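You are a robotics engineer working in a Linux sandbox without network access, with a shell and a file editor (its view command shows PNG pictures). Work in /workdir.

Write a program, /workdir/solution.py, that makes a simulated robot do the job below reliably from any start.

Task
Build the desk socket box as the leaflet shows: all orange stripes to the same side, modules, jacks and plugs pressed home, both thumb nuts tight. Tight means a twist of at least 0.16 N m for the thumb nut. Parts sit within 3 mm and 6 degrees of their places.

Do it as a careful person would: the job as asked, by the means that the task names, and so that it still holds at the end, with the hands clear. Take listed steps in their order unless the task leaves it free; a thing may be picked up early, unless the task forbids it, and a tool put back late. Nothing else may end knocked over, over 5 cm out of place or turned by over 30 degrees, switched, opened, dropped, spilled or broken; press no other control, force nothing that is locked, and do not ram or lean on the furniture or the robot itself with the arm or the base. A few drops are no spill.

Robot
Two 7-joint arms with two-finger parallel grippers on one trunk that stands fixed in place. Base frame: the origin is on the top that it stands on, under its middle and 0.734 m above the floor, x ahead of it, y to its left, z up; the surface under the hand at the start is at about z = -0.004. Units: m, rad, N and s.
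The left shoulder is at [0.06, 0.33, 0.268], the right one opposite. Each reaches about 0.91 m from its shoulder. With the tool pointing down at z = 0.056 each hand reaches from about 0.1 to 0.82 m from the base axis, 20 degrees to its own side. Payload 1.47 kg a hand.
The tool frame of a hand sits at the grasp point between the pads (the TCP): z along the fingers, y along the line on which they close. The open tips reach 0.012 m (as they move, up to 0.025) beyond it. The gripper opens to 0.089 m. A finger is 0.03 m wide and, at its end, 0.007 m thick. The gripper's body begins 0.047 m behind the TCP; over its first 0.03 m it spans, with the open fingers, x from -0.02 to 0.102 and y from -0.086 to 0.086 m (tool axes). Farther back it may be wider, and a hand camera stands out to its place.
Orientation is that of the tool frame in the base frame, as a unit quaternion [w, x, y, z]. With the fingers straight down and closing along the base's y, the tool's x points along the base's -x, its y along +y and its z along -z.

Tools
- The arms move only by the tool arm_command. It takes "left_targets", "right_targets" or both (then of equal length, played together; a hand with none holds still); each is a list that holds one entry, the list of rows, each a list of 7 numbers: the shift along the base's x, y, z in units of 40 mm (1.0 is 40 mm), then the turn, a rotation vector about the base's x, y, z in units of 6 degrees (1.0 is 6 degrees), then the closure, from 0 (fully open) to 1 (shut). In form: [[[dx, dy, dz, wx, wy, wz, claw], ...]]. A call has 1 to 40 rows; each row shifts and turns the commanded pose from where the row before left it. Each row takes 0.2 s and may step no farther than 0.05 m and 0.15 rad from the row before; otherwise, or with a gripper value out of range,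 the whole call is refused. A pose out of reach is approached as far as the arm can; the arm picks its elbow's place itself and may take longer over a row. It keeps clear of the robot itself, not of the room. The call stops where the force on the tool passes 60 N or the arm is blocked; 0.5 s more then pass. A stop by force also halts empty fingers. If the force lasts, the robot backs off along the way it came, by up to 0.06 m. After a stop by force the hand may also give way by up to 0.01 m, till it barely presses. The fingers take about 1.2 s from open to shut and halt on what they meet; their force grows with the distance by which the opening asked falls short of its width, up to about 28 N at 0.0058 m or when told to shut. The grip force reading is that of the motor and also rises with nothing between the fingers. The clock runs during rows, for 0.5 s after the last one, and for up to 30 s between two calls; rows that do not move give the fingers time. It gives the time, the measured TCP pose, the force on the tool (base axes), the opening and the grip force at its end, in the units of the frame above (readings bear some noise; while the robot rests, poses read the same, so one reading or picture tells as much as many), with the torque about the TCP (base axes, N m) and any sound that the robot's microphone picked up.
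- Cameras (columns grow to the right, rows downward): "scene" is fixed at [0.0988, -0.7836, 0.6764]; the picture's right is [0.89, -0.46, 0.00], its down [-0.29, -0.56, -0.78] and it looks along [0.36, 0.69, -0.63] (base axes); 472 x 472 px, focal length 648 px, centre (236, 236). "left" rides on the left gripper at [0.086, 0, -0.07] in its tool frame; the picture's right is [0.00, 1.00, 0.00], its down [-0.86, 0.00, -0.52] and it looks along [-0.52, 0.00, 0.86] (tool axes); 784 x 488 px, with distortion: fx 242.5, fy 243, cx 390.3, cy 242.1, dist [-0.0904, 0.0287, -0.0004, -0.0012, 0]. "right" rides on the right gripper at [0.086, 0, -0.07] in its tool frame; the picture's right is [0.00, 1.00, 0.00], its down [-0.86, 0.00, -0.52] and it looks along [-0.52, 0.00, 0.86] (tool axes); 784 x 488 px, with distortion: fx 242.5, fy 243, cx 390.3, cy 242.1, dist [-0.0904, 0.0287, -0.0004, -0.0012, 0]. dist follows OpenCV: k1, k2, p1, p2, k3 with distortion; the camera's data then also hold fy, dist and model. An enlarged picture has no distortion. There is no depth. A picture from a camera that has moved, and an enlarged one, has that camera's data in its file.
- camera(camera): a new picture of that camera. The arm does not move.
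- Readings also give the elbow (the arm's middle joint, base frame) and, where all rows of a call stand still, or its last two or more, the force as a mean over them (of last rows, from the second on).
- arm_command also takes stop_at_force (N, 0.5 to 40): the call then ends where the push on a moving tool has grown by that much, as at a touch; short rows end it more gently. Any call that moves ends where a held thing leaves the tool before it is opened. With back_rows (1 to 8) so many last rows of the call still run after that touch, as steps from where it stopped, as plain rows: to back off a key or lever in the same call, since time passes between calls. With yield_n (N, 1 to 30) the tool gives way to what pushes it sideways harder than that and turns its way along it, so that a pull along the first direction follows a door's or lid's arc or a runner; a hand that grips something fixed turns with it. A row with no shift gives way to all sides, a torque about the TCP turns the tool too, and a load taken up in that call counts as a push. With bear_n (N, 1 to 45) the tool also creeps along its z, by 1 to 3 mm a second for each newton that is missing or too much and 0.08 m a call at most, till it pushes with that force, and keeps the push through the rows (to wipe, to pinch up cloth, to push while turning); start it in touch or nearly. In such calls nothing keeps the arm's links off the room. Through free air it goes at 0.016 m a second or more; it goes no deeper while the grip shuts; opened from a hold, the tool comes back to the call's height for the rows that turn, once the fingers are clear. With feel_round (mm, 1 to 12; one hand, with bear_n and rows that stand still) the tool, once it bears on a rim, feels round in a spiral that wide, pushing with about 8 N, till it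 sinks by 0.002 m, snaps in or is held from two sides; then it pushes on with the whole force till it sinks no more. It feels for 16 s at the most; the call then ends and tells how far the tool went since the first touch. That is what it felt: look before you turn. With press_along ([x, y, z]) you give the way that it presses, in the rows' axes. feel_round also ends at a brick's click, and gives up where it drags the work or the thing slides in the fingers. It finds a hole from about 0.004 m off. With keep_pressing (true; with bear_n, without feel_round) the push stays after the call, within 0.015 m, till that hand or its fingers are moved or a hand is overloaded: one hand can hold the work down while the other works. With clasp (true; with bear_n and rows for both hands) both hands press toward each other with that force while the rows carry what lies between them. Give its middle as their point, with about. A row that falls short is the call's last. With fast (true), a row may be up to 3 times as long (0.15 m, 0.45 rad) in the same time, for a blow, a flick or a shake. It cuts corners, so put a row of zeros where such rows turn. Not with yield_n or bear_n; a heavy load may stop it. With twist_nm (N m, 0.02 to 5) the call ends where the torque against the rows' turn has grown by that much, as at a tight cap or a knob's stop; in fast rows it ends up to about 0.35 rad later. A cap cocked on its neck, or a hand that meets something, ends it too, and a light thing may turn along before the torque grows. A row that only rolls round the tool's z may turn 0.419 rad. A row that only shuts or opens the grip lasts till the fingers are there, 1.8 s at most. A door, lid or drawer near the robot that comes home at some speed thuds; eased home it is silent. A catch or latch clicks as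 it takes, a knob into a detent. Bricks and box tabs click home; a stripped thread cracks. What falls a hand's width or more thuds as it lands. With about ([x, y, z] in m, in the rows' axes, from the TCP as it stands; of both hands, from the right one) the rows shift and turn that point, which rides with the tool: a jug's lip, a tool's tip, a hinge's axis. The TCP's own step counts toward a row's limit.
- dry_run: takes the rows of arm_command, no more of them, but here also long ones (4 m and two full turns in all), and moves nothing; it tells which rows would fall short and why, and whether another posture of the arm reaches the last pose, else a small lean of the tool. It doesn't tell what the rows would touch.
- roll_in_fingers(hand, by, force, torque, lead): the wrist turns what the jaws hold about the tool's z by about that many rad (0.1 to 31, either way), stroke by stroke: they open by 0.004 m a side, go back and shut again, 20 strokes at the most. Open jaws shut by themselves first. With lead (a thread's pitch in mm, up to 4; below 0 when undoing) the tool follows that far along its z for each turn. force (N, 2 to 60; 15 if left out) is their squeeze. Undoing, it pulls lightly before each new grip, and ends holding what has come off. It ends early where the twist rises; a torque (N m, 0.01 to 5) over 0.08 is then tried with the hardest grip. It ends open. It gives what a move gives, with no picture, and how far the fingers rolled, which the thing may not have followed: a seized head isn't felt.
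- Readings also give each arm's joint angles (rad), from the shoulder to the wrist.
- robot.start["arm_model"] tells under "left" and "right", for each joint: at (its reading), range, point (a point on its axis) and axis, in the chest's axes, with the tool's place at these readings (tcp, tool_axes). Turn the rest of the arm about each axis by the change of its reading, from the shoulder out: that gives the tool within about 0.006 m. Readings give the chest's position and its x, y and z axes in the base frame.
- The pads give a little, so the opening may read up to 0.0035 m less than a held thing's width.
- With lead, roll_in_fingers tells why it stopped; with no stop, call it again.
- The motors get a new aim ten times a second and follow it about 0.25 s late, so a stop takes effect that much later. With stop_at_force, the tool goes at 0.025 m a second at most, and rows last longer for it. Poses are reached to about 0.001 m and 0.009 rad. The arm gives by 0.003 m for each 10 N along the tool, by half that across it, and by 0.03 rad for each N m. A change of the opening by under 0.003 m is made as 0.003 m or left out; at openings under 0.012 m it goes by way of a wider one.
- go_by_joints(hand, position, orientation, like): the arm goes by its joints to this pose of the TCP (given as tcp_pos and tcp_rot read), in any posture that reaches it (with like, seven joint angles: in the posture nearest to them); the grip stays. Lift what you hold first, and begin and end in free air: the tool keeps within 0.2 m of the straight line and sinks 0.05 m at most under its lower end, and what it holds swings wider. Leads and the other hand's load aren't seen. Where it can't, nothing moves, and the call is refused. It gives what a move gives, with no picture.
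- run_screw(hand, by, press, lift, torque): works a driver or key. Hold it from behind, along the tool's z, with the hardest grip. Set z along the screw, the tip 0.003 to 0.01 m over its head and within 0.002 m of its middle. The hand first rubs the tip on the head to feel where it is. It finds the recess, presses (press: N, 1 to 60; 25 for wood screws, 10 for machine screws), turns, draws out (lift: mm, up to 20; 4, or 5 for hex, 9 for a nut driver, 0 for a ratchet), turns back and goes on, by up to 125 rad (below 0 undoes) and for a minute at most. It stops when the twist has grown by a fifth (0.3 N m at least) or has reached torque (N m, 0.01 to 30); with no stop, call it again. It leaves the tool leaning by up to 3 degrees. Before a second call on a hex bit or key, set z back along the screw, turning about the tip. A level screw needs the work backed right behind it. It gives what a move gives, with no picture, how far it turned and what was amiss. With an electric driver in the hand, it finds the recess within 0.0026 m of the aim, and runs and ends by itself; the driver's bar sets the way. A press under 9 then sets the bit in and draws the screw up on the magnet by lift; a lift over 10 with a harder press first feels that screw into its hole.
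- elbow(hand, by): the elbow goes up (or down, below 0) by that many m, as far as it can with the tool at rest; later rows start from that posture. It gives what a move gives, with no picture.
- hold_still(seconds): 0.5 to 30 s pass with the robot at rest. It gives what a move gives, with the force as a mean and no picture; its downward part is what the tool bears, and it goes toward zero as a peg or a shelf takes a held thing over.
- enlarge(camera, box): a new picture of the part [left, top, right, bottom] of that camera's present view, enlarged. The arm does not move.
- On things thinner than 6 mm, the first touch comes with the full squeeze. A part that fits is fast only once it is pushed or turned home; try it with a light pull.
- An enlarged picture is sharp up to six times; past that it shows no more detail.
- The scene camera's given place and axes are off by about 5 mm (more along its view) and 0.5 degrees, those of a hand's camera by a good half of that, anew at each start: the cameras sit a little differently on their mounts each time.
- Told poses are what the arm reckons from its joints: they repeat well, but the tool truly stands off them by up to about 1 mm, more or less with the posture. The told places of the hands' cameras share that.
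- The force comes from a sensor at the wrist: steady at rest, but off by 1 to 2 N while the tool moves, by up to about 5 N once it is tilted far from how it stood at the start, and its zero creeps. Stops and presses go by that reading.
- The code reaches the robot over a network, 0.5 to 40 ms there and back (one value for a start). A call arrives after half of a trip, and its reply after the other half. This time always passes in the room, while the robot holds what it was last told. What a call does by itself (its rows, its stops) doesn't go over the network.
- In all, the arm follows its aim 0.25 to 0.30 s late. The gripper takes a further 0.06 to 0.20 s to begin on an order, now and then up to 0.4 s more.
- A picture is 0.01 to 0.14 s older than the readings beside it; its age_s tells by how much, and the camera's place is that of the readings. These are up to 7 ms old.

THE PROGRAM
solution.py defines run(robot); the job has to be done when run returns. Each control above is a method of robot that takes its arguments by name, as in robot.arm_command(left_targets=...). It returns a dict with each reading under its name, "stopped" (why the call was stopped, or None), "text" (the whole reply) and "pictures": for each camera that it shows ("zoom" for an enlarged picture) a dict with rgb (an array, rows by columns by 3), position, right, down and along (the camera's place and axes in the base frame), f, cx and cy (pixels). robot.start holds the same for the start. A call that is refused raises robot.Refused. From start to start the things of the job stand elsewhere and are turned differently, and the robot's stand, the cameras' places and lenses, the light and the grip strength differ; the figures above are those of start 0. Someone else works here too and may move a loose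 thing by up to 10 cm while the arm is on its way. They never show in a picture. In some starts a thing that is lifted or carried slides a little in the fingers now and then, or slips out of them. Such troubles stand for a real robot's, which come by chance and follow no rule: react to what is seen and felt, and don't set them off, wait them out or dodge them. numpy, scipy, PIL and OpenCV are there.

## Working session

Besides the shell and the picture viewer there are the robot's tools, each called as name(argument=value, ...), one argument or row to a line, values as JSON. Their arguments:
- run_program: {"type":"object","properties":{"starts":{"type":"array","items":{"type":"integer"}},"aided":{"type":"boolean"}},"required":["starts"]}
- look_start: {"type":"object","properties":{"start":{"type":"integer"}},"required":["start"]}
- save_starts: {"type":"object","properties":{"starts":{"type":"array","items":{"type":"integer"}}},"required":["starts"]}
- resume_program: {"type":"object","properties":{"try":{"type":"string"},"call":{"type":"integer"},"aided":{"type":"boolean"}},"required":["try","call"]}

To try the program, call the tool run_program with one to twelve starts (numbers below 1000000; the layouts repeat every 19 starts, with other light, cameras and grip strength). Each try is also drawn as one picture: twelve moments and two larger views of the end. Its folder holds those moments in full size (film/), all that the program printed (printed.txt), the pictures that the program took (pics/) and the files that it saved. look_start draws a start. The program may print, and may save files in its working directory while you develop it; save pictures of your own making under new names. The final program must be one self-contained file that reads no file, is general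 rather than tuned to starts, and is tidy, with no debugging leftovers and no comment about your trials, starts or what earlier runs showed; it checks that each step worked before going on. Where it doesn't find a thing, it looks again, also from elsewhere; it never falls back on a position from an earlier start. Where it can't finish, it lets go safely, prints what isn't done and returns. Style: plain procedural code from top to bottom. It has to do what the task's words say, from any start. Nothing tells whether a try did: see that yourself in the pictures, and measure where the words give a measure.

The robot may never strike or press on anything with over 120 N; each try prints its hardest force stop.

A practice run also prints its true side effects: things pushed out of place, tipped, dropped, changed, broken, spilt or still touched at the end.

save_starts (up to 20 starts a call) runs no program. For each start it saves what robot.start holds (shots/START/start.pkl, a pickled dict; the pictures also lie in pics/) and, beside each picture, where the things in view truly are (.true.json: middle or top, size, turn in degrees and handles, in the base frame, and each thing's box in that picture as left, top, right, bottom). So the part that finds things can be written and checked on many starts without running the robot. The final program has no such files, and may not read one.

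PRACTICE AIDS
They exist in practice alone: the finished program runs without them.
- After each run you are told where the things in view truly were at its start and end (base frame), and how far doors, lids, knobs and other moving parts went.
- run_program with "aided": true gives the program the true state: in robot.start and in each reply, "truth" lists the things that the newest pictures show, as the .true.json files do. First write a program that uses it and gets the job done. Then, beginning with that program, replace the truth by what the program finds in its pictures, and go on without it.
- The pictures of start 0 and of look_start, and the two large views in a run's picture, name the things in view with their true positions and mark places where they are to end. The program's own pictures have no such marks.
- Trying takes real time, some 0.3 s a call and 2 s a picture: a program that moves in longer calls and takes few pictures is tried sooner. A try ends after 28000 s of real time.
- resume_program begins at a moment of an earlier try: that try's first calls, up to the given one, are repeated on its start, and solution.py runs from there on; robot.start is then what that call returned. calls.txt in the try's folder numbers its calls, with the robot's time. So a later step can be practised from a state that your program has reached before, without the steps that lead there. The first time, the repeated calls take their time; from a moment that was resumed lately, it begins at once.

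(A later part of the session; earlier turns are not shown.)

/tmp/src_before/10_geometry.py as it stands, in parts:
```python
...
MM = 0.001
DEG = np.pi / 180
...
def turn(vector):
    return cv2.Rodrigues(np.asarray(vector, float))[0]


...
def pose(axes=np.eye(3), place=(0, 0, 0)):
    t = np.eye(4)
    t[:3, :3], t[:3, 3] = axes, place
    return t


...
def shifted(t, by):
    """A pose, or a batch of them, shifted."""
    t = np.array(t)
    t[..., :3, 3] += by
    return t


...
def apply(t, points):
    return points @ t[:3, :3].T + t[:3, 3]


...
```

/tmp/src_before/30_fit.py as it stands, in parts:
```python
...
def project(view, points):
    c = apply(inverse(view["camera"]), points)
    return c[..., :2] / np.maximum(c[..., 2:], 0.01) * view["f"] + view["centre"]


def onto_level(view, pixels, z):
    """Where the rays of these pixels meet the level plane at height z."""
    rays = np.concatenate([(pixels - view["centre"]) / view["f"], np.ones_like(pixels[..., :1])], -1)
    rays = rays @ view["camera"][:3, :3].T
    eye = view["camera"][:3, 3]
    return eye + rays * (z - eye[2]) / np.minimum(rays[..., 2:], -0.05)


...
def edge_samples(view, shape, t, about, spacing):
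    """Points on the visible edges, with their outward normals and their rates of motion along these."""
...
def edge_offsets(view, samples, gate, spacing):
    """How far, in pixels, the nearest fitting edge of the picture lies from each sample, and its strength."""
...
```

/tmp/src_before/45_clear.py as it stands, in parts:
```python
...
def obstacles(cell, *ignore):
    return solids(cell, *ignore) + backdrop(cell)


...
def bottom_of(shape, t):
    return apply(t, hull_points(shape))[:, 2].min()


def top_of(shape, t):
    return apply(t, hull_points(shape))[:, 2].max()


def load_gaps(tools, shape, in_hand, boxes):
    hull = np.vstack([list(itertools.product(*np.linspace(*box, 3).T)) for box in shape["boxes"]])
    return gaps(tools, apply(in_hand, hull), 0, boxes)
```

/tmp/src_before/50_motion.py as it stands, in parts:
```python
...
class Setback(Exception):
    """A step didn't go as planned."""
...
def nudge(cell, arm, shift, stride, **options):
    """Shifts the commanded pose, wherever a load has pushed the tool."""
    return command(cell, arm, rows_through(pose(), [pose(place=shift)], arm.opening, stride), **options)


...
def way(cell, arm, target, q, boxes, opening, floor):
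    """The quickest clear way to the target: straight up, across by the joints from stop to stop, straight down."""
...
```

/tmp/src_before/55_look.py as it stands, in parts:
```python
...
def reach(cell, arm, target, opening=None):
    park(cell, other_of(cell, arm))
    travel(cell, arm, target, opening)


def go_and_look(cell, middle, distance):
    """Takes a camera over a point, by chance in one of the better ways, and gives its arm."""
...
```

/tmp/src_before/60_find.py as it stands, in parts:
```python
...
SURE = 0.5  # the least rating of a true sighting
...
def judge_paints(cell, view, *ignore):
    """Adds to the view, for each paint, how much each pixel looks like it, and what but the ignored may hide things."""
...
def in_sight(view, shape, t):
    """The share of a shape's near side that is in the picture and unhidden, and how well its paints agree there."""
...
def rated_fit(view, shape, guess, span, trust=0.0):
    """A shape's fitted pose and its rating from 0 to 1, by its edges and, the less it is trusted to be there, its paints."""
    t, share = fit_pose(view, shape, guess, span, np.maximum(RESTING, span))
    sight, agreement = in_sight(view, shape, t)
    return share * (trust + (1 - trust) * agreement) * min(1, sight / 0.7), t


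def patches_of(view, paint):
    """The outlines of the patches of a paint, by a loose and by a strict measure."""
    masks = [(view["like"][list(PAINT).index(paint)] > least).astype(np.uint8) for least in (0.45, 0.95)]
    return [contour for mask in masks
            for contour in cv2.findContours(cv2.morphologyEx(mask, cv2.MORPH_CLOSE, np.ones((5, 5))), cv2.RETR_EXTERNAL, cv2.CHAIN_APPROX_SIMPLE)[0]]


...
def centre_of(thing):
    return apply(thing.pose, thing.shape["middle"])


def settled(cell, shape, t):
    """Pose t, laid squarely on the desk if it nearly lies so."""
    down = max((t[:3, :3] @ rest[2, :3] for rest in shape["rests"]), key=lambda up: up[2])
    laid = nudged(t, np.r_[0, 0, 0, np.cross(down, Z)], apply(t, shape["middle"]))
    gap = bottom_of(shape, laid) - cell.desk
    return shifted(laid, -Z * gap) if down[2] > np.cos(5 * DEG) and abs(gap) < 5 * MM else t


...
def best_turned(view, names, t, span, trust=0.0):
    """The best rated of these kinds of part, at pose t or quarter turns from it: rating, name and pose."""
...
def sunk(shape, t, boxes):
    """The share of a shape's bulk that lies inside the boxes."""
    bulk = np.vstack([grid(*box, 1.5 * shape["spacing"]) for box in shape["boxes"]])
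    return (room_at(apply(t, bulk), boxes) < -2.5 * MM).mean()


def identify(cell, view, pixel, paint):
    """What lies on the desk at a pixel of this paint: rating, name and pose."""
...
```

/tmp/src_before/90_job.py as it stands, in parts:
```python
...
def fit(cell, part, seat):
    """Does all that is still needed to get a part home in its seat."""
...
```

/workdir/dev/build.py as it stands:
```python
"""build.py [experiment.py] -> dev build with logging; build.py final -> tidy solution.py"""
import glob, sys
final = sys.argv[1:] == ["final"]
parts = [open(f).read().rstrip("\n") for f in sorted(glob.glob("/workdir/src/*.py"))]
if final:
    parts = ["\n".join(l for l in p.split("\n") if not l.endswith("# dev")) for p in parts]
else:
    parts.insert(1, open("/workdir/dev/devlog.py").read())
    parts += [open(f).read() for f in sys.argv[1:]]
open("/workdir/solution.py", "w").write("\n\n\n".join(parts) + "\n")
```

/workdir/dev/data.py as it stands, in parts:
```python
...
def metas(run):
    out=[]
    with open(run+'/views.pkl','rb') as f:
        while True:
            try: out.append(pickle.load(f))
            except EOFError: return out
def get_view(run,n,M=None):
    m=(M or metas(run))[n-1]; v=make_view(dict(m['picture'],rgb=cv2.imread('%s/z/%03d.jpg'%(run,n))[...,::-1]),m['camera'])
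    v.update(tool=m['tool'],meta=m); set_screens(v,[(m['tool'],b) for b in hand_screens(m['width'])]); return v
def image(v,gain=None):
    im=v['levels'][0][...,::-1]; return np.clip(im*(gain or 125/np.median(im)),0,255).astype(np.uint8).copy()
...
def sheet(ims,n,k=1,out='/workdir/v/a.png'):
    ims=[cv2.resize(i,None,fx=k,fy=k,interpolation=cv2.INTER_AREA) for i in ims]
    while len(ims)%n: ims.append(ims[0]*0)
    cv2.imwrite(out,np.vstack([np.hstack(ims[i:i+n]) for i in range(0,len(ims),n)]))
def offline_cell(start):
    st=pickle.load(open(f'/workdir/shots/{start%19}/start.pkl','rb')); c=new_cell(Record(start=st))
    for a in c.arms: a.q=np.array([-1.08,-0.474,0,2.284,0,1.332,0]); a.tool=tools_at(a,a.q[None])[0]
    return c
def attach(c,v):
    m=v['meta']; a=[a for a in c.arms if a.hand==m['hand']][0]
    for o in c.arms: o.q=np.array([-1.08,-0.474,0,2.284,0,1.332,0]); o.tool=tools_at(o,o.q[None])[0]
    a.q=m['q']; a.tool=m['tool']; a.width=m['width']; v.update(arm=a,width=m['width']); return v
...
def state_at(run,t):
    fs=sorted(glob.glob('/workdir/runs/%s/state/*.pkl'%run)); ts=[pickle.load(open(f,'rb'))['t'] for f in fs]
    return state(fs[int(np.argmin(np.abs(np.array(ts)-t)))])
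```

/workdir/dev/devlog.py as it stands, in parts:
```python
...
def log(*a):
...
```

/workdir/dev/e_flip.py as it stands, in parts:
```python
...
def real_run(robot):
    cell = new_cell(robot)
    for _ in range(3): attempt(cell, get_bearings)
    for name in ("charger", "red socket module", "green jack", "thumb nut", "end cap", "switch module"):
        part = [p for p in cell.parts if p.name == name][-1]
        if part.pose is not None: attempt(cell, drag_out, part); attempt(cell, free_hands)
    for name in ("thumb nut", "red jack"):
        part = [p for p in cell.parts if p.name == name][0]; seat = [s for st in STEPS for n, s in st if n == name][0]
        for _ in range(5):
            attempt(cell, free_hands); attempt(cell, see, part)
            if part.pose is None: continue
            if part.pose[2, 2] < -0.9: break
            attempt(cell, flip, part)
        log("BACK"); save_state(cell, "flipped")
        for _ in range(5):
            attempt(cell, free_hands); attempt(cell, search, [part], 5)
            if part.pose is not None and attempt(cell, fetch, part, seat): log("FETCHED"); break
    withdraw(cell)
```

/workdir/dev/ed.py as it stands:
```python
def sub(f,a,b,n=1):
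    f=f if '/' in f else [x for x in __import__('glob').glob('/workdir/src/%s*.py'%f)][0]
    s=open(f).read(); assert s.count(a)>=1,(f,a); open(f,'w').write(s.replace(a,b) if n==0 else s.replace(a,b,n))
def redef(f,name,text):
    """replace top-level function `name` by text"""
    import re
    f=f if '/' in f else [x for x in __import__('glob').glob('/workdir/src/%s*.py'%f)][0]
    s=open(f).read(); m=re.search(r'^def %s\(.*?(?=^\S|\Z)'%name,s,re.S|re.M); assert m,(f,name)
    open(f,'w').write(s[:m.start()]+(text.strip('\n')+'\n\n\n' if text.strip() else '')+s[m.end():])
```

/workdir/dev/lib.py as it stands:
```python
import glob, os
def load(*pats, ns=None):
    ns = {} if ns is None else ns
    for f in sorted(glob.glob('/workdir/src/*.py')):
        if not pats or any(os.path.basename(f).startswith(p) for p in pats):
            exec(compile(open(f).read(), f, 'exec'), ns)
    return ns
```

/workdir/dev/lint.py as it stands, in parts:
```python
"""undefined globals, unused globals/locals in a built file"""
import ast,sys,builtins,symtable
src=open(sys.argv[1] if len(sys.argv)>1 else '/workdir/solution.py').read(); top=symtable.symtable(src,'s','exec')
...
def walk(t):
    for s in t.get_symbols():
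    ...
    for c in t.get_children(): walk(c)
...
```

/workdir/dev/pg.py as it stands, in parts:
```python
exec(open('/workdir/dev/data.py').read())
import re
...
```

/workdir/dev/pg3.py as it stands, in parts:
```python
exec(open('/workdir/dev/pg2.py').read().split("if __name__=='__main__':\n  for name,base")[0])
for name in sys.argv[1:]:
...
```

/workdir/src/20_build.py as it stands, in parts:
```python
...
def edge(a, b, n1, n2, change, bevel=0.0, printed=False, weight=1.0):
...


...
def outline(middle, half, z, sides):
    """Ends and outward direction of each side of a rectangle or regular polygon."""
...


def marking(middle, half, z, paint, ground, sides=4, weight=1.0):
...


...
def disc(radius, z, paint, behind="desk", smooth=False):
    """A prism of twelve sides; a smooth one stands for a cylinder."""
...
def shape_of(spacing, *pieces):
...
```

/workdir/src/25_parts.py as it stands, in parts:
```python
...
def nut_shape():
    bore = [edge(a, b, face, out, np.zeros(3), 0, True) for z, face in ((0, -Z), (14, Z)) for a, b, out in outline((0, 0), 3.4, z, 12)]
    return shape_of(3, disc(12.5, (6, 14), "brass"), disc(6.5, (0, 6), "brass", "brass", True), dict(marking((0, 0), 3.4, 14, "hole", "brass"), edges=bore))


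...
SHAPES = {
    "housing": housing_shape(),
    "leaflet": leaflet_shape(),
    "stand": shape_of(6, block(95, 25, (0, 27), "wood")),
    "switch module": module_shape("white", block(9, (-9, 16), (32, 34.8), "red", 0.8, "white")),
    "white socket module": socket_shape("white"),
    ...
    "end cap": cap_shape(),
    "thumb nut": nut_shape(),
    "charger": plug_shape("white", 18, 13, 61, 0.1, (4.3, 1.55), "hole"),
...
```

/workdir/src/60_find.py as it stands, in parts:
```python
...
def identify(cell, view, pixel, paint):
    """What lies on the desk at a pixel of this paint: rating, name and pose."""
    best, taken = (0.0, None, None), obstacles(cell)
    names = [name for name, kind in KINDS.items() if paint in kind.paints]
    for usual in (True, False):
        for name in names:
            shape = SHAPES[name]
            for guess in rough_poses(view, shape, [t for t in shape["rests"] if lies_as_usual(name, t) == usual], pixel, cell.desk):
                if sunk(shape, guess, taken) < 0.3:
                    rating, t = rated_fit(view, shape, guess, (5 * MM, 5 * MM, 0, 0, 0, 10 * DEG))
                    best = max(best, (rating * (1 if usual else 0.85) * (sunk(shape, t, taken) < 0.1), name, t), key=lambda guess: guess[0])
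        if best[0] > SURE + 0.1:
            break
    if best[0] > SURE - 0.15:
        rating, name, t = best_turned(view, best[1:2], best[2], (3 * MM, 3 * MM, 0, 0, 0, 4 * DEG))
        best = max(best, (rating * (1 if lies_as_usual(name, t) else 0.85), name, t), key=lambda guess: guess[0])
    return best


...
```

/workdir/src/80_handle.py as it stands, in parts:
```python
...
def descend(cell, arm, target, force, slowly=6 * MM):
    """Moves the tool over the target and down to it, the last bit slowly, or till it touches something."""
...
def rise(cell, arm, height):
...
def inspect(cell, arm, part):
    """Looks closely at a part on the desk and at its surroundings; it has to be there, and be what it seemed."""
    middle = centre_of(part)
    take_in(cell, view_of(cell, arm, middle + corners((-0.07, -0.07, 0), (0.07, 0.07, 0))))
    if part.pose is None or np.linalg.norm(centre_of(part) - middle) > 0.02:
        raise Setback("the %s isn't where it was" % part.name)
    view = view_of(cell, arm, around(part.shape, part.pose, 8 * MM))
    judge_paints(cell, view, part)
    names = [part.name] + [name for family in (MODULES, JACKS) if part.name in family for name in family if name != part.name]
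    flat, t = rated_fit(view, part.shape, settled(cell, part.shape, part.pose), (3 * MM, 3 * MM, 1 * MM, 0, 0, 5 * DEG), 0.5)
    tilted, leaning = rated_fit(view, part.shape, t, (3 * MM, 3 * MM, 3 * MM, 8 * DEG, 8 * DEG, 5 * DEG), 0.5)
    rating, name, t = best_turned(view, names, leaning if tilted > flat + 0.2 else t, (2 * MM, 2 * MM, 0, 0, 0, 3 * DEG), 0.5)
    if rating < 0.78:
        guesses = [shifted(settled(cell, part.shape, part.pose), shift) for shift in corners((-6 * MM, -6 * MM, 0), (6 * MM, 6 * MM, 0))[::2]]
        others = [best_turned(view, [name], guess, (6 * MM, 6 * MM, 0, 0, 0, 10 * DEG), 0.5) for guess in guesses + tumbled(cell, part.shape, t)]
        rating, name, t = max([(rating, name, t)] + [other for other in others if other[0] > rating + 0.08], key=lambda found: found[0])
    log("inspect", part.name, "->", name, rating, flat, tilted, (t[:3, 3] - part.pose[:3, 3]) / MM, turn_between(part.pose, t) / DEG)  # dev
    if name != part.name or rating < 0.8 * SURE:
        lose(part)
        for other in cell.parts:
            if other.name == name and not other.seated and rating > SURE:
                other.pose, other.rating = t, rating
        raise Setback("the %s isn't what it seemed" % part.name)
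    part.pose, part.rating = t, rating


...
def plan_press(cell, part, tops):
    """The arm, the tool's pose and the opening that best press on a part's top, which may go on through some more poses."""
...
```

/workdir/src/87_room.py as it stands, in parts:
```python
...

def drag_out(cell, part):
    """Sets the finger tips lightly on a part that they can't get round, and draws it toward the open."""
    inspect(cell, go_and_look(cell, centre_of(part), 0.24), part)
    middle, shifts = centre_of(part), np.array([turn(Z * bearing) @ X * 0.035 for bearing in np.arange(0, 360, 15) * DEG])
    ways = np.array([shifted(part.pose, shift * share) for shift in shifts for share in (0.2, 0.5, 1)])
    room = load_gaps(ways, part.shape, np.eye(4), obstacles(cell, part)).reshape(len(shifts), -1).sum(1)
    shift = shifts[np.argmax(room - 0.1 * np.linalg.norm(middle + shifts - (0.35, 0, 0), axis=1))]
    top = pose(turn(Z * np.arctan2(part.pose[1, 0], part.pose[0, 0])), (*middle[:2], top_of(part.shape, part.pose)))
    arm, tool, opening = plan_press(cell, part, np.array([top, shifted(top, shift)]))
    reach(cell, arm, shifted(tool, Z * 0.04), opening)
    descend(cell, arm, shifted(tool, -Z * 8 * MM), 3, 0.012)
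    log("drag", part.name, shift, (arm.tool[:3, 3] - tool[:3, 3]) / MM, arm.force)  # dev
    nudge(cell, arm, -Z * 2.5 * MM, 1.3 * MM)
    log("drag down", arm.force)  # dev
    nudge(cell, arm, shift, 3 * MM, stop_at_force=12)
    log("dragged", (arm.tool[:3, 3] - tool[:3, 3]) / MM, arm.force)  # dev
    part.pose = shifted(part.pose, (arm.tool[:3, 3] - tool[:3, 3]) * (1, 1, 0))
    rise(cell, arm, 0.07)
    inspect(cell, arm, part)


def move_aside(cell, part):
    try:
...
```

```bash
cd /workdir && cat > dev/nut_test.py <<'E'
exec(open('/workdir/dev/data.py').read())
S={'035_start49':'28U 42U 47T 49T 54R 56R 58R 60R 66R 73R 78T','035_start50':'29U 43U 48T 50T 55R 57R 62R 64R 69D 73D','035_start51':'28U 39U 41U 46T 48T 53R 55R 57R 59R 64D 66D','034_start60':'159D'}
def cases():
    for r,l in S.items():
        run='/workdir/runs/'+r; M=metas(run)
        for it in l.split():
            c=offline_cell(0); v=attach(c,get_view(run,int(it[:-1]),M)); c.desk=v['meta']['desk']; judge_paints(c,v)
            cont=max(patches_of(v,'brass'),key=cv2.contourArea); mid=onto_level(v,cont[:,0].mean(0)[None],c.desk+9*MM)[0]
            yield r[-2:]+':'+it,c,v,mid
if __name__=='__main__':
  sh=SHAPES['thumb nut']; R=np.array(sh['rests'])
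  for tag,c,v,mid in cases():
    out=[]
    for cl,up in dict(U=(0,0,1),T=(.754,0,.656),R=(1,0,0),D=(0,0,-1)).items():
        rest=R[np.argmax(R[:,2,:3]@up)]; fits=[]
        for yaw in (range(0,360,30) if cl in 'TR' else (0,15)):
            t=pose(turn(Z*yaw*DEG))@rest; t=shifted(t,(mid-apply(t,sh['middle']))*(1,1,0)+Z*c.desk)
            fits.append(rated_fit(v,sh,t,(6*MM,6*MM,0,0,0,15*DEG),0.5))
        b=max(fits,key=lambda f:f[0]); o=max([f[0] for f in fits if f[1][:3,2]@b[1][:3,2]<0.5],default=0)
        out.append((b[0],'%s %.2f'%(cl,b[0])+('/%.2f'%o if o else '')))
    print(tag,' '.join(o[1] for o in out),'' if max(out)[1][0]==tag[-1] else 'WRONG')
E
time python3 dev/nut_test.py
```

```text
49:28U U 0.88 T 0.43/0.30 R 0.31/0.29 D 0.29 
49:42U U 0.94 T 0.31/0.30 R 0.23/0.21 D 0.36 
49:47T U 0.40 T 0.86/0.26 R 0.38/0.36 D 0.33 
49:49T U 0.32 T 0.77/0.24 R 0.36/0.29 D 0.32 
49:54R U 0.23 T 0.32/0.32 R 0.68/0.27 D 0.26 
49:56R U 0.25 T 0.41/0.31 R 0.63/0.42 D 0.30 
49:58R U 0.25 T 0.22/0.21 R 0.62/0.33 D 0.30 
49:60R U 0.33 T 0.42/0.37 R 0.48/0.47 D 0.23 
49:66R U 0.29 T 0.40/0.20 R 0.68/0.31 D 0.29 
49:73R U 0.49 T 0.39/0.27 R 0.73/0.43 D 0.26 
49:78T U 0.27 T 0.75/0.35 R 0.27/0.25 D 0.28 
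50:29U U 0.88 T 0.41/0.38 R 0.32/0.28 D 0.30 
50:43U U 0.96 T 0.47/0.43 R 0.45/0.41 D 0.39 
50:48T U 0.32 T 0.84/0.33 R 0.41/0.34 D 0.41 
50:50T U 0.22 T 0.54/0.22 R 0.28/0.27 D 0.22 
50:55R U 0.21 T 0.25/0.21 R 0.53/0.53 D 0.24 
50:57R U 0.28 T 0.39/0.27 R 0.52/0.40 D 0.26 
50:62R U 0.19 T 0.28/0.26 R 0.56/0.33 D 0.29 
50:64R U 0.24 T 0.37/0.27 R 0.51/0.36 D 0.24 
50:69D U 0.48 T 0.37/0.37 R 0.36/0.27 D 0.67 
50:73D U 0.44 T 0.39/0.38 R 0.38/0.35 D 0.60 
51:28U U 0.92 T 0.46/0.39 R 0.33/0.32 D 0.40 
51:39U U 0.77 T 0.43/0.34 R 0.41/0.33 D 0.27 
51:41U U 0.72 T 0.43/0.33 R 0.37/0.31 D 0.28 
51:46T U 0.25 T 0.66/0.29 R 0.36/0.31 D 0.35 
51:48T U 0.28 T 0.61/0.24 R 0.38/0.31 D 0.39 
51:53R U 0.22 T 0.27/0.27 R 0.52/0.31 D 0.27 
51:55R U 0.31 T 0.45/0.37 R 0.55/0.52 D 0.36 
51:57R U 0.20 T 0.30/0.28 R 0.54/0.35 D 0.24 
51:59R U 0.23 T 0.41/0.28 R 0.53/0.34 D 0.24 
51:64D U 0.50 T 0.41/0.38 R 0.34/0.28 D 0.69 
51:66D U 0.41 T 0.38/0.33 R 0.41/0.37 D 0.62 
60:159D U 0.39 T 0.39/0.36 R 0.36/0.33 D 0.60 
real	0m15.481s
user	0m15.517s
sys	0m0.204s
```

```bash
cd /workdir && cat > /tmp/b.py <<'E'
__name__='x'
exec(open('/workdir/dev/nut_test.py').read())
S={'035_start49':'56R 60R 54R','035_start50':'50T 57R 73D','035_start51':'57R 64D'}
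sh=SHAPES['thumb nut']; R=np.array(sh['rests']); ims=[]
for tag,c,v,mid in cases():
    cl=tag[-1]; up=dict(U=(0,0,1),T=(.754,0,.656),R=(1,0,0),D=(0,0,-1))[cl]
    rest=R[np.argmax(R[:,2,:3]@up)]; fits=[]
    for yaw in (range(0,360,30) if cl in 'TR' else (0,15)):
        t=pose(turn(Z*yaw*DEG))@rest; t=shifted(t,(mid-apply(t,sh['middle']))*(1,1,0)+Z*c.desk)
        fits.append(rated_fit(v,sh,t,(6*MM,6*MM,0,0,0,15*DEG),0.5))
    b=max(fits,key=lambda f:f[0]); t=b[1]; k=3
    p=project(v,apply(t,sh['middle'])); h=int(0.018*v['f']/np.linalg.norm(v['camera'][:3,3]-mid)); x,y=(p-h).astype(int); k=320/(2*h)
    im=cv2.resize(image(v,1)[y:y+2*h,x:x+2*h],(320,320),interpolation=cv2.INTER_CUBIC)
    s=edge_samples(v,sh,t,t[:3,3],sh['spacing']); off,st=edge_offsets(v,s,0.35*MM,sh['spacing']); ok=(np.abs(off/np.maximum(0.14*MM*s['scale'],0.8))<1.6)*np.clip((st-0.08)/0.3,0,1)
    for q,o in zip(s['pixels'],ok): cv2.circle(im,tuple(np.rint((q-(x,y)+0.5)*k-0.5).astype(int)),2,(0,int(255*o),int(255*(1-o))),-1)
    ims.append(im); print(tag,b[0],in_sight(v,sh,t),np.median(s['scale'])*MM)
sheet(ims,4)
E
python3 /tmp/b.py
```

```text
49:56R 0.6327416618989825 (np.float64(1.0), np.float64(0.9580949537975585)) 9.282382580682697
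49:60R 0.47813487612256395 (np.float64(1.0), np.float64(0.9282790618042542)) 8.124272438357577
49:54R 0.6783027965748445 (np.float64(1.0), np.float64(0.9857560131611387)) 7.060056163483448
50:50T 0.5429585076349672 (np.float64(1.0), np.float64(0.9265276024939575)) 9.368866754490737
50:57R 0.5221394023463944 (np.float64(1.0), np.float64(0.7341623966299877)) 9.124594319374628
50:73D 0.6010772508241692 (np.float64(1.0), np.float64(0.7965582989303892)) 9.190887946676238
51:57R 0.5436811948764347 (np.float64(1.0), np.float64(0.998932944768636)) 7.110305800360977
51:64D 0.6921116242469582 (np.float64(1.0), np.float64(0.8127705385565936)) 6.909817729559859
```

View /workdir/v/a.png

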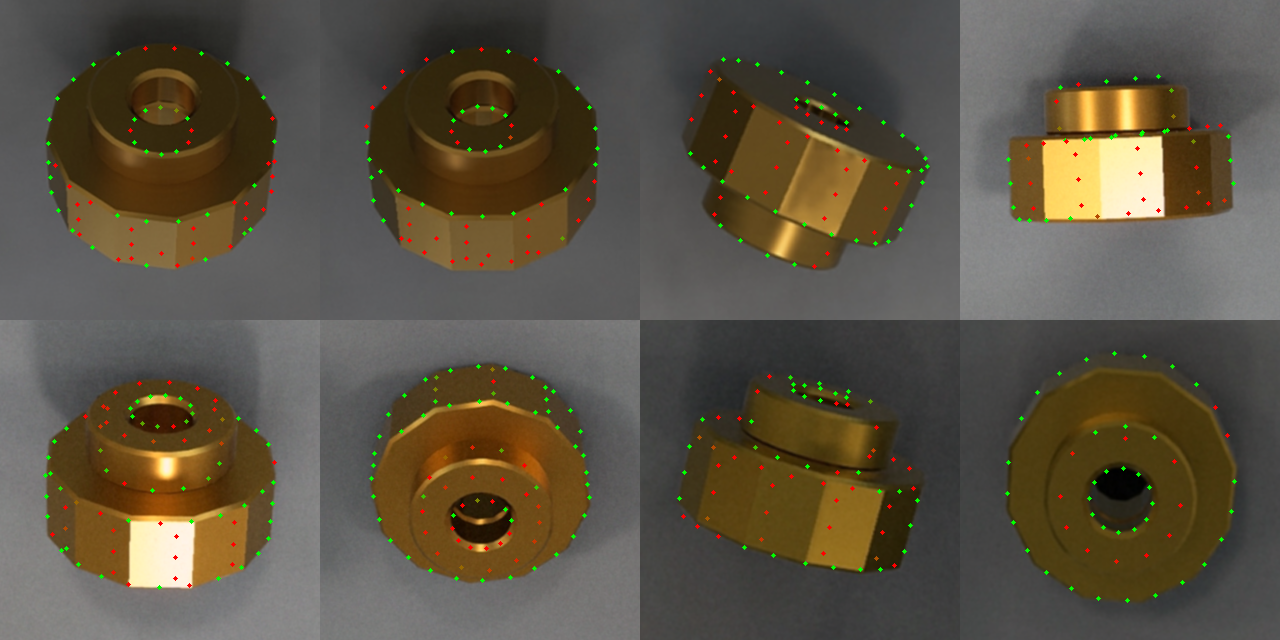

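```bash
cd /workdir && cat > /tmp/b.py <<'E'
__name__='x'
exec(open('/workdir/dev/nut_test.py').read())
S={'035_start49':'28U 47T 56R 60R 54R','035_start50':'50T 57R 73D 69D','035_start51':'57R 64D 66D'}
C=list(cases())
def mk(r,h,b,R=12.5,top=14):
    bore = [edge(a, b_, face, out, np.zeros(3), 0, True) for z, face in ((0, -Z), (top, Z)) for a, b_, out in outline((0, 0), b, z, 12)]
    return shape_of(3, disc(R, (h, top), "brass"), disc(r, (0, h), "brass", "brass", True), dict(marking((0, 0), 3.4, top, "hole", "brass"), edges=bore))
for par in [(7.5,6,3.4),(7.5,5,3.4),(7.8,5,3.4),(7.8,5.5,3.4),(8.1,5,3.4),(7.8,5,3.2),(7.8,5,3.4,12.3)]:
  sh=mk(*par); R=np.array(sh['rests']); out=[]
  for tag,c,v,mid in C:
    cl=tag[-1]; fits=[]
    for up in dict(U=[(0,0,1)],T=[(.754,0,.656),(.5,.5,.7)],R=[(1,0,0),(.7,.7,0)],D=[(0,0,-1)])[cl]:
      rest=R[np.argmax(R[:,2,:3]@up)]
      for yaw in (range(0,360,30) if cl in 'TR' else (0,15)):
        t=pose(turn(Z*yaw*DEG))@rest; t=shifted(t,(mid-apply(t,sh['middle']))*(1,1,0)+Z*c.desk)
        fits.append(rated_fit(v,sh,t,(6*MM,6*MM,0,0,0,15*DEG),0.5))
    out.append(max(f[0] for f in fits))
  print(par,np.round(out,2),round(np.mean(out),3),R[5,2])
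E
python3 /tmp/b.py
```

```text
(7.5, 6, 3.4) [0.88 0.86 0.72 0.7  0.7  0.58 0.69 0.65 0.69 0.66 0.75 0.73] 0.718 [0.81  0.    0.587 0.005]
(7.5, 5, 3.4) [0.86 0.73 0.69 0.62 0.78 0.84 0.63 0.63 0.68 0.72 0.76 0.64] 0.715 [ 1.    -0.    -0.     0.011]
(7.8, 5, 3.4) [0.86 0.71 0.72 0.69 0.84 0.8  0.64 0.72 0.78 0.71 0.84 0.68] 0.75 [0.774 0.    0.633 0.005]
(7.8, 5.5, 3.4) [0.86 0.79 0.75 0.58 0.9  0.86 0.68 0.75 0.8  0.77 0.86 0.82] 0.785 [0.803 0.    0.597 0.005]
(8.1, 5, 3.4) [0.86 0.74 0.71 0.62 0.79 0.78 0.63 0.75 0.84 0.86 0.86 0.79] 0.771 [0.794 0.    0.608 0.006]
(7.8, 5, 3.2) [0.75 0.66 0.74 0.65 0.77 0.8  0.67 0.76 0.82 0.76 0.83 0.69] 0.741 [0.774 0.    0.633 0.005]
(7.8, 5, 3.4, 12.3) [0.88 0.75 0.77 0.68 0.85 0.89 0.68 0.79 0.82 0.83 0.83 0.73] 0.791 [0.787 0.    0.616 0.005]
```

```bash
cd /workdir && cat > /tmp/e.py <<'E'
exec(open('/workdir/dev/ed.py').read())
sub('25','disc(12.5, (6, 14), "brass"), disc(6.5, (0, 6),','disc(12.4, (5.7, 14), "brass"), disc(8, (0, 5.7),')
sub('80','''    rating, name, t = best_turned(view, names, leaning if tilted > flat + 0.2 else t,''','''    if tilted > flat + 0.2 and bottom_of(part.shape, leaning) > cell.desk - 3 * MM:
        t = leaning
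    rating, name, t = best_turned(view, names, t,''')
redef('87','drag_out','''
def drag_out(cell, part):
    """Sets the finger tips lightly on a part that they can't get round, and draws it toward the open."""
    inspect(cell, go_and_look(cell, centre_of(part), 0.24), part)
    middle, shifts = centre_of(part), np.array([turn(Z * bearing) @ X * 0.035 for bearing in np.arange(0, 360, 15) * DEG])
    ways = np.array([shifted(part.pose, shift * share) for shift in shifts for share in (0.2, 0.5, 1)])
    room = load_gaps(ways, part.shape, np.eye(4), obstacles(cell, part)).reshape(len(shifts), -1).sum(1)
    shift = shifts[np.argmax(room - 0.1 * np.linalg.norm(middle + shifts - (0.35, 0, 0), axis=1))]
    top = pose(turn(Z * np.arctan2(part.pose[1, 0], part.pose[0, 0])), (*middle[:2], top_of(part.shape, part.pose)))
    arm, tool, opening = plan_press(cell, part, np.array([top, shifted(top, shift)]))
    reach(cell, arm, shifted(tool, Z * 0.05), opening)
    inspect(cell, arm, part)
    if np.linalg.norm(centre_of(part) - middle) > 4 * MM:
        raise Setback("the %s isn't where it was" % part.name)
    descend(cell, arm, shifted(tool, -Z * 8 * MM), 3, 0.012)
    log("drag", part.name, shift, (arm.tool[:3, 3] - tool[:3, 3]) / MM, arm.force)  # dev
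    nudge(cell, arm, shift, 2 * MM, bear_n=2.5, press_along=[0, 0, -1])
    log("dragged", (arm.tool[:3, 3] - tool[:3, 3]) / MM, arm.force)  # dev
    part.pose = shifted(part.pose, (arm.tool[:3, 3] - tool[:3, 3]) * (1, 1, 0))
    rise(cell, arm, 0.06)
    inspect(cell, arm, part)
''')
E
python3 /tmp/e.py; cat > /tmp/b.py <<'E'
__name__='x'
exec(open('/workdir/dev/nut_test.py').read())
def cls(t): return 'U' if t[2,2]>.9 else 'T' if t[2,2]>.3 else 'R' if t[2,2]>-.5 else 'D'
for r,l in S.items():
    run='/workdir/runs/'+r; M=metas(run)
    for it in l.split():
        n=int(it[:-1]); c=offline_cell(0); vs=[attach(c,get_view(run,k,M)) for k in (n-1,n)]; c.desk=vs[0]['meta']['desk']
        judge_paints(c,vs[1]); cont=max(patches_of(vs[1],'brass'),key=cv2.contourArea); mid=onto_level(vs[1],cont[:,0].mean(0)[None],c.desk+9*MM)[0]
        judge_paints(c,vs[0]); t0=time.time(); rating,name,t=identify(c,vs[0],project(vs[0],mid),'yellow')
        out='%s:%s %s %s %.2f'%(r[-2:],it,name[:3],cls(t),rating)
        if name=='thumb nut':
            p=[p for p in c.parts if p.name==name][0]; p.pose,p.rating=t,rating
            take_in=lambda *a:None; view_of=lambda *a:vs[1]
            try: inspect(c,vs[1]['arm'],p); out+=' -> %s %.2f'%(cls(p.pose),p.rating)+' WRONG'*(cls(p.pose)!=it[-1])
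            except Setback as e: out+=' '+str(e)
        print(out,end=' | ')
    print()
E
time python3 /tmp/b.py
```

```text
Traceback (most recent call last):
  File "/tmp/b.py", line 10, in <module>
    out='%s:%s %s %s %.2f'%(r[-2:],it,name[:3],cls(t),rating)
                                      ~~~~^^^^
TypeError: 'NoneType' object is not subscriptable

real	0m1.301s
user	0m1.406s
sys	0m0.100s
```

```bash
cd /workdir && sed -i "s/name\[:3\],cls(t)/str(name)[:3],name and cls(t)/; s/c=offline_cell(0); vs/c=offline_cell(0); c.leaflet.pose=state_at(r,50).leaflet.pose; vs/" /tmp/b.py && time python3 /tmp/b.py
```

```text
49:28U thu U 0.80 -> U 0.86 | 49:42U thu U 0.89 -> U 0.94 | 49:47T thu T 0.77 -> T 0.73 | 49:49T thu T 0.75 -> T 0.91 | 49:54R yel R 0.20 | 49:56R thu T 0.38 -> R 0.70 | 49:58R yel R 0.27 | 49:60R thu U 0.35 -> R 0.66 | 49:66R thu T 0.28 -> T 0.42 WRONG | 49:73R thu U 0.52 -> R 0.75 | 49:78T thu T 0.68 -> T 0.88 | 
50:29U thu U 0.76 -> U 0.88 | 50:43U thu U 0.88 -> U 0.95 | 50:48T thu T 0.75 -> T 0.70 | 50:50T yel R 0.15 | 50:55R yel R 0.18 | 50:57R thu T 0.22 -> D 0.41 WRONG | 50:62R yel U 0.25 | 50:64R yel R 0.24 | 50:69D thu U 0.68 -> D 0.84 | 50:73D thu U 0.33 -> U 0.74 WRONG | 
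51:28U thu U 0.83 -> U 0.97 | 51:39U thu U 0.90 -> U 0.85 | 51:41U thu U 0.82 -> U 0.80 | 51:46T yel R 0.29 | 51:48T yel R 0.23 | 51:53R yel R 0.23 | 51:55R thu T 0.33 -> R 0.70 | 51:57R yel R 0.42 | 51:59R yel R 0.26 | 51:64D thu U 0.72 -> D 0.91 | 51:66D thu U 0.31 -> D 0.77 | 
60:159D thu U 0.47 -> D 0.72 | 
real	0m39.138s
user	0m40.826s
sys	0m0.631s
```

```bash
cd /workdir && cat > /tmp/e.py <<'E'
exec(open('/workdir/dev/ed.py').read())
sub('25','''    return shape_of(3, disc(12.4, (5.7, 14), "brass"), disc(8, (0, 5.7), "brass", "brass", True), dict(marking((0, 0), 3.4, 14, "hole", "brass"), edges=bore))
''','''    hole = dict(marking((0, 0), 3.4, 14, "hole", "brass"), edges=bore)
    shape = shape_of(3, disc(12.4, (5.7, 14), "brass"), disc(8, (0, 5.7), "brass", "brass", True), hole)
    return dict(shape, rests=[t for t in shape["rests"] if -0.01 < t[2, 1] < t[2, 0] + 0.01])
''')
redef('60','tumbled','''
def best_tumbled(cell, view, name, t, trust=0.0):
    """The best rating and pose of a kind of part that lies about where pose t is, on any face and turned any way."""
    shape, (x, y) = SHAPES[name], t[:2, np.argmin(np.abs(t[2, :3]))]
    pixel = project(view, apply(t, shape["middle"][None]))
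    fits = []
    for yaw, rest in itertools.product(np.arctan2(y, x) + np.arange(0, 360, 30) * DEG, shape["rests"]):
        laid = pose(turn(Z * yaw), Z * cell.desk) @ rest
        middle = apply(laid, shape["middle"])
        guess = shifted(laid, onto_level(view, pixel, middle[2])[0] - middle)
        fits.append(rated_fit(view, shape, guess, (7 * MM, 7 * MM, 0, 0, 0, 15 * DEG), trust))
    return max(fits, key=lambda fit: fit[0])
''')
s=open('/workdir/src/80_handle.py').read()
a=s.index('    flat, t = rated_fit(view'); b=s.index('    log("inspect"')
s=s[:a]+'''    span = (2 * MM, 2 * MM, 0, 0, 0, 3 * DEG)
    t = rated_fit(view, part.shape, settled(cell, part.shape, part.pose), (3 * MM, 3 * MM, 1 * MM, 0, 0, 5 * DEG))[1]
    rating, name, t = best_turned(view, names, t, span, 0.5)
    flat = rating  # dev
    if rating < 0.78:
        better, tumbled = best_tumbled(cell, view, name, t, 0.5)
        if better > rating + 0.08:
            rating, name, t = best_turned(view, names, tumbled, span, 0.5)
    tilted, leaning = rated_fit(view, SHAPES[name], t, (3 * MM, 3 * MM, 3 * MM, 8 * DEG, 8 * DEG, 5 * DEG), 0.5)
    if tilted > rating + 0.2 and bottom_of(part.shape, leaning) > cell.desk - 3 * MM:
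        rating, name, t = best_turned(view, names, leaning, span, 0.5)
'''+s[b:]
open('/workdir/src/80_handle.py','w').write(s)
sub('60','''    if best[0] > SURE - 0.15:
        rating, name, t = best_turned''','''    for name in {part.name for part in cell.parts if part.pose is None and part.setbacks and part.name in names}:
        if 0 < best[0] < SURE + 0.1:
            rating, t = best_tumbled(cell, view, name, pose(place=apply(best[2], SHAPES[best[1]]["middle"]) - SHAPES[name]["middle"]))
            best = max(best, (rating * (sunk(SHAPES[name], t, taken) < 0.1), name, t), key=lambda guess: guess[0])
    if best[0] > SURE - 0.15:
        rating, name, t = best_turned''')
E
python3 /tmp/e.py; sed -i "s/c.leaflet.pose=state_at/c.parts[12].setbacks=1; c.leaflet.pose=state_at/" /tmp/b.py; time python3 /tmp/b.py; cat dev/ins.py
```

```text
49:28U thu U 0.80 -> U 0.86 | 49:42U thu U 0.89 -> U 0.94 | 49:47T thu T 0.77 -> T 0.93 | 49:49T thu T 0.75 -> T 0.91 | 49:54R thu R 0.84 -> R 0.78 | 49:56R thu R 0.74 -> R 0.69 | 49:58R thu R 0.74 -> R 0.70 | 49:60R thu R 0.77 -> R 0.65 | 49:66R thu R 0.83 -> R 0.82 | 49:73R thu R 0.90 -> R 0.72 | 49:78T thu T 0.68 -> T 0.88 | 
50:29U thu U 0.76 -> U 0.88 | 50:43U thu U 0.88 -> U 0.95 | 50:48T thu T 0.75 -> T 0.70 | 50:50T thu T 0.69 -> T 0.88 | 50:55R thu R 0.89 -> R 0.84 | 50:57R thu R 0.59 -> R 0.69 | 50:62R thu R 0.76 -> R 0.61 | 50:64R thu R 0.69 -> R 0.71 | 50:69D thu U 0.68 -> D 0.86 | 50:73D thu D 0.70 -> D 0.79 | 
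51:28U thu U 0.83 -> U 0.97 | 51:39U thu U 0.90 -> U 0.85 | 51:41U thu U 0.82 -> U 0.80 | 51:46T thu T 0.72 -> T 0.57 | 51:48T thu T 0.67 -> T 0.72 | 51:53R thu R 0.73 -> R 0.59 | 51:55R thu R 0.81 -> R 0.64 | 51:57R thu R 0.71 -> R 0.68 | 51:59R thu R 0.64 -> R 0.72 | 51:64D thu U 0.72 -> D 0.87 | 51:66D thu D 0.84 -> D 0.75 | 
60:159D thu D 0.58 -> D 0.72 | 
exec(open('/workdir/dev/data.py').read())
import re
LOG=[]
def log(*a): LOG.append(a)
def replay(run,n,name,M):
    """inspect() again on pictures n-1 and n"""
    global view_of
    m=M[n-2]; c=offline_cell(0); c.desk=m['desk']; c.housing.rating=c.stand.rating=1
    for t,(_,p) in zip(c.things,m['things']):
        t.pose=p; t.rating=1 if t.kind is None else .7*(p is not None)
        t.seated=t.kind is not None and p is not None and np.abs(apply(inverse(c.housing.pose),p[:3,3])[:2]/(.17,.012)).max()<1
    V=[attach(c,get_view(run,k,M)) for k in (n,n-1)]; mid=onto_level(V[0],V[0]['size'][None]/2,c.desk+0.012)[0]; v=V[0]
    part=min([p for p in c.parts if p.pose is not None and p.name==name],key=lambda p:np.linalg.norm(centre_of(p)-mid))
    view_of=lambda *a: V.pop(); LOG.clear()
    try: inspect(c,v['arm'],part); err=''
    except Setback as e: err=str(e)
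    return err,[l for l in LOG if l[0]=='inspect'],v,part
if __name__=='__main__':
    out={}; ims=[]
    for run in sorted(glob.glob('runs/%s*'%sys.argv[1])):
        M=metas(run)
        for l in open(run+'/log.txt'):
            if ' picture ' in l: n=int(l.split()[2])
            g=re.search(r' inspect (.*) ->',l)
            if g and re.search(sys.argv[2],g[1]):
                err,L,v,part=replay(run,n,g[1],M)
                odd=err or L[0][4]<.55 or L[0][6]>L[0][5]+.2 or np.linalg.norm(L[0][8])>20
                out.setdefault(g[1].split()[-1],[]).append('[%s:%d %s %s]'%(run[-2:],n,err[-12:],L and '%.2f %.2f %.2f %.0f'%(*L[0][4:7],np.linalg.norm(L[0][8]))) if odd else '%.0f'%(100*L[0][4]))
                if odd: im=image(v) if part.pose is None else draw(v,part.shape,part.pose,r=9); cv2.putText(im,str(n),(5,45),0,1.5,(255,0,255),4); ims.append(im)
    for k,o in out.items(): print(k,' '.join(o))
    if ims: sheet(ims[:15],5,.32)
real	0m54.578s
user	0m56.309s
sys	0m0.580s
```

```bash
cd /workdir && (OMP_NUM_THREADS=1 OPENBLAS_NUM_THREADS=1 python3 dev/ins.py 034 'jack|cap' > /tmp/ins.txt 2>&1 &) ; sed -i 's/for name in ("thumb nut", "red jack"):/for name in ("thumb nut", "phone module"):/' dev/e_flip.py; python3 dev/build.py dev/e_run.py dev/e_flip.py && python3 dev/lint.py
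```

```text
undefined set()
unused {'on_stud', 'jack_shape'}
attempt SHADOWS {'f'}
```

run_program(
  starts=[49,50,51],
)

```text
start 49: the program ran to its end; ended at 481 s after 299 calls; force stops 0; side effects: none; picture: runs/036_start49/film.png
truly, at the start (base frame, m): socket housing middle [0.305, -0.181, 0.025], turned 94.0 degrees; end cap middle [0.376, -0.133, 0.018], turned 1.0 degrees; end cap middle [0.272, -0.535, 0.018], turned 85.0 degrees; switch module middle [0.326, 0.067, 0.016], turned 94.0 degrees; socket module middle [0.096, 0.032, 0.014], turned 12.0 degrees; socket module middle [0.514, 0.348, 0.014], turned -153.0 degrees; charging module middle [0.502, 0.228, 0.014], turned 86.0 degrees; data module middle [0.405, 0.077, 0.014], turned -135.0 degrees; phone module middle [0.085, 0.173, 0.014], turned -81.0 degrees; network jack middle [0.437, -0.157, 0.006], turned 30.0 degrees; network jack middle [0.166, -0.13, 0.006], turned -105.0 degrees; network jack middle [0.184, 0.06, 0.006], turned 77.0 degrees; network jack middle [0.178, -0.294, 0.006], turned -119.0 degrees; tablet charger middle [0.319, -0.454, 0.011], turned -89.0 degrees; power adaptor middle [0.408, -0.239, 0.013], turned 32.0 degrees; stick light middle [0.439, -0.534, 0.037], turned -85.0 degrees
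truly, at the end (base frame, m): socket housing middle [0.305, -0.181, 0.025], turned 94.0 degrees; end cap middle [0.376, -0.133, 0.018], turned 1.0 degrees; end cap middle [0.281, -0.502, 0.018], turned 85.0 degrees; switch module middle [0.295, 0.049, 0.016], turned 94.0 degrees; socket module middle [0.096, 0.032, 0.014], turned 12.0 degrees; socket module middle [0.495, 0.317, 0.014], turned -153.0 degrees; charging module middle [0.502, 0.228, 0.014], turned 86.0 degrees; data module middle [0.405, 0.077, 0.014], turned -135.0 degrees; phone module middle [0.085, 0.173, 0.014], turned -81.0 degrees; network jack middle [0.437, -0.157, 0.006], turned 30.0 degrees; network jack middle [0.195, -0.114, 0.006], turned -105.0 degrees; network jack middle [0.184, 0.06, 0.006], turned 77.0 degrees; network jack middle [0.178, -0.294, 0.006], turned -119.0 degrees; tablet charger middle [0.319, -0.42, 0.011], turned -89.0 degrees; power adaptor middle [0.408, -0.239, 0.013], turned 32.0 degrees; stick light middle [0.439, -0.534, 0.037], turned -85.0 degrees
CRASH

start 50: the program ran to its end; ended at 665 s after 419 calls; force stops 0; side effects: none; picture: runs/036_start50/film.png
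truly, at the start (base frame, m): socket housing middle [0.285, -0.006, 0.025], turned -73.0 degrees; end cap middle [0.351, -0.249, 0.018], turned 34.0 degrees; end cap middle [0.385, -0.374, 0.018], turned -139.0 degrees; switch module middle [0.411, 0.367, 0.016], turned 142.0 degrees; socket module middle [0.167, 0.517, 0.014], turned 53.0 degrees; socket module middle [0.187, 0.262, 0.014], turned -63.0 degrees; charging module middle [0.103, -0.022, 0.014], turned 158.0 degrees; data module middle [0.333, 0.356, 0.014], turned 39.0 degrees; phone module middle [0.397, 0.489, 0.014], turned -167.0 degrees; network jack middle [0.139, 0.147, 0.007], turned 124.0 degrees; network jack middle [0.347, 0.144, 0.007], turned 8.0 degrees; network jack middle [0.187, -0.082, 0.007], turned -86.0 degrees; network jack middle [0.266, 0.219, 0.007], turned -101.0 degrees; tablet charger middle [0.178, 0.013, 0.011], turned 97.0 degrees; power adaptor middle [0.482, -0.19, 0.013], turned 179.0 degrees; stick light middle [0.467, -0.333, 0.037], turned -76.0 degrees
truly, at the end (base frame, m): socket housing middle [0.285, -0.006, 0.025], turned -73.0 degrees; end cap middle [0.351, -0.249, 0.018], turned 34.0 degrees; end cap middle [0.386, -0.345, 0.018], turned -140.0 degrees; switch module middle [0.44, 0.349, 0.016], turned 142.0 degrees; data module middle [0.333, 0.356, 0.014], turned 39.0 degrees; phone module middle [0.483, -0.463, 0.014], turned 96.0 degrees; network jack middle [0.349, 0.119, 0.007], turned 8.0 degrees; network jack middle [0.266, 0.219, 0.007], turned -101.0 degrees; power adaptor middle [0.482, -0.19, 0.013], turned 179.0 degrees; stick light middle [0.467, -0.333, 0.037], turned -76.0 degrees; thumb nut middle [0.378, 0.271, 0.005], turned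 179.0 degrees; thumb nut middle [0.396, -0.095, 0.005], turned -27.0 degrees

start 51: the program ran to its end; ended at 626 s after 402 calls; force stops 0; side effects: none; picture: runs/036_start51/film.png
truly, at the start (base frame, m): socket housing middle [0.321, -0.001, 0.023], turned -85.0 degrees; end cap middle [0.306, -0.243, 0.016], turned 166.0 degrees; end cap middle [0.44, -0.457, 0.016], turned -90.0 degrees; switch module middle [0.128, 0.108, 0.014], turned -37.0 degrees; socket module middle [0.429, 0.35, 0.012], turned -137.0 degrees; socket module middle [0.248, 0.317, 0.012], turned 53.0 degrees; charging module middle [0.567, 0.342, 0.012], turned 116.0 degrees; data module middle [0.33, 0.389, 0.012], turned 171.0 degrees; phone module middle [0.246, 0.468, 0.012], turned 158.0 degrees; network jack middle [0.215, 0.246, 0.004], turned -69.0 degrees; network jack middle [0.315, 0.285, 0.004], turned -165.0 degrees; network jack middle [0.166, 0.031, 0.004], turned -133.0 degrees; network jack middle [0.36, 0.24, 0.004], turned -70.0 degrees; tablet charger middle [0.101, -0.141, 0.009], turned 42.0 degrees; power adaptor middle [0.4, -0.122, 0.014], turned -23.0 degrees; stick light middle [0.464, -0.36, 0.035], turned -80.0 degrees
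truly, at the end (base frame, m): socket housing middle [0.321, -0.001, 0.023], turned -85.0 degrees; end cap middle [0.306, -0.243, 0.016], turned 166.0 degrees; end cap middle [0.415, -0.432, 0.016], turned -90.0 degrees; switch module middle [0.151, 0.093, 0.014], turned -42.0 degrees; socket module middle [0.429, 0.35, 0.012], turned -137.0 degrees; socket module middle [0.265, 0.396, 0.012], turned 54.0 degrees; charging module middle [0.567, 0.342, 0.012], turned 116.0 degrees; data module middle [0.33, 0.389, 0.012], turned 171.0 degrees; phone module middle [0.437, 0.018, 0.012], turned -18.0 degrees; network jack middle [0.215, 0.246, 0.004], turned -69.0 degrees; network jack middle [0.315, 0.279, 0.004], turned -168.0 degrees; network jack middle [0.166, 0.031, 0.004], turned -133.0 degrees; network jack middle [0.36, 0.24, 0.004], turned -70.0 degrees; tablet charger middle [0.102, -0.141, 0.009], turned 42.0 degrees; power adaptor middle [0.4, -0.122, 0.014], turned -23.0 degrees; stick light middle [0.464, -0.36, 0.035], turned -80.0 degrees
```

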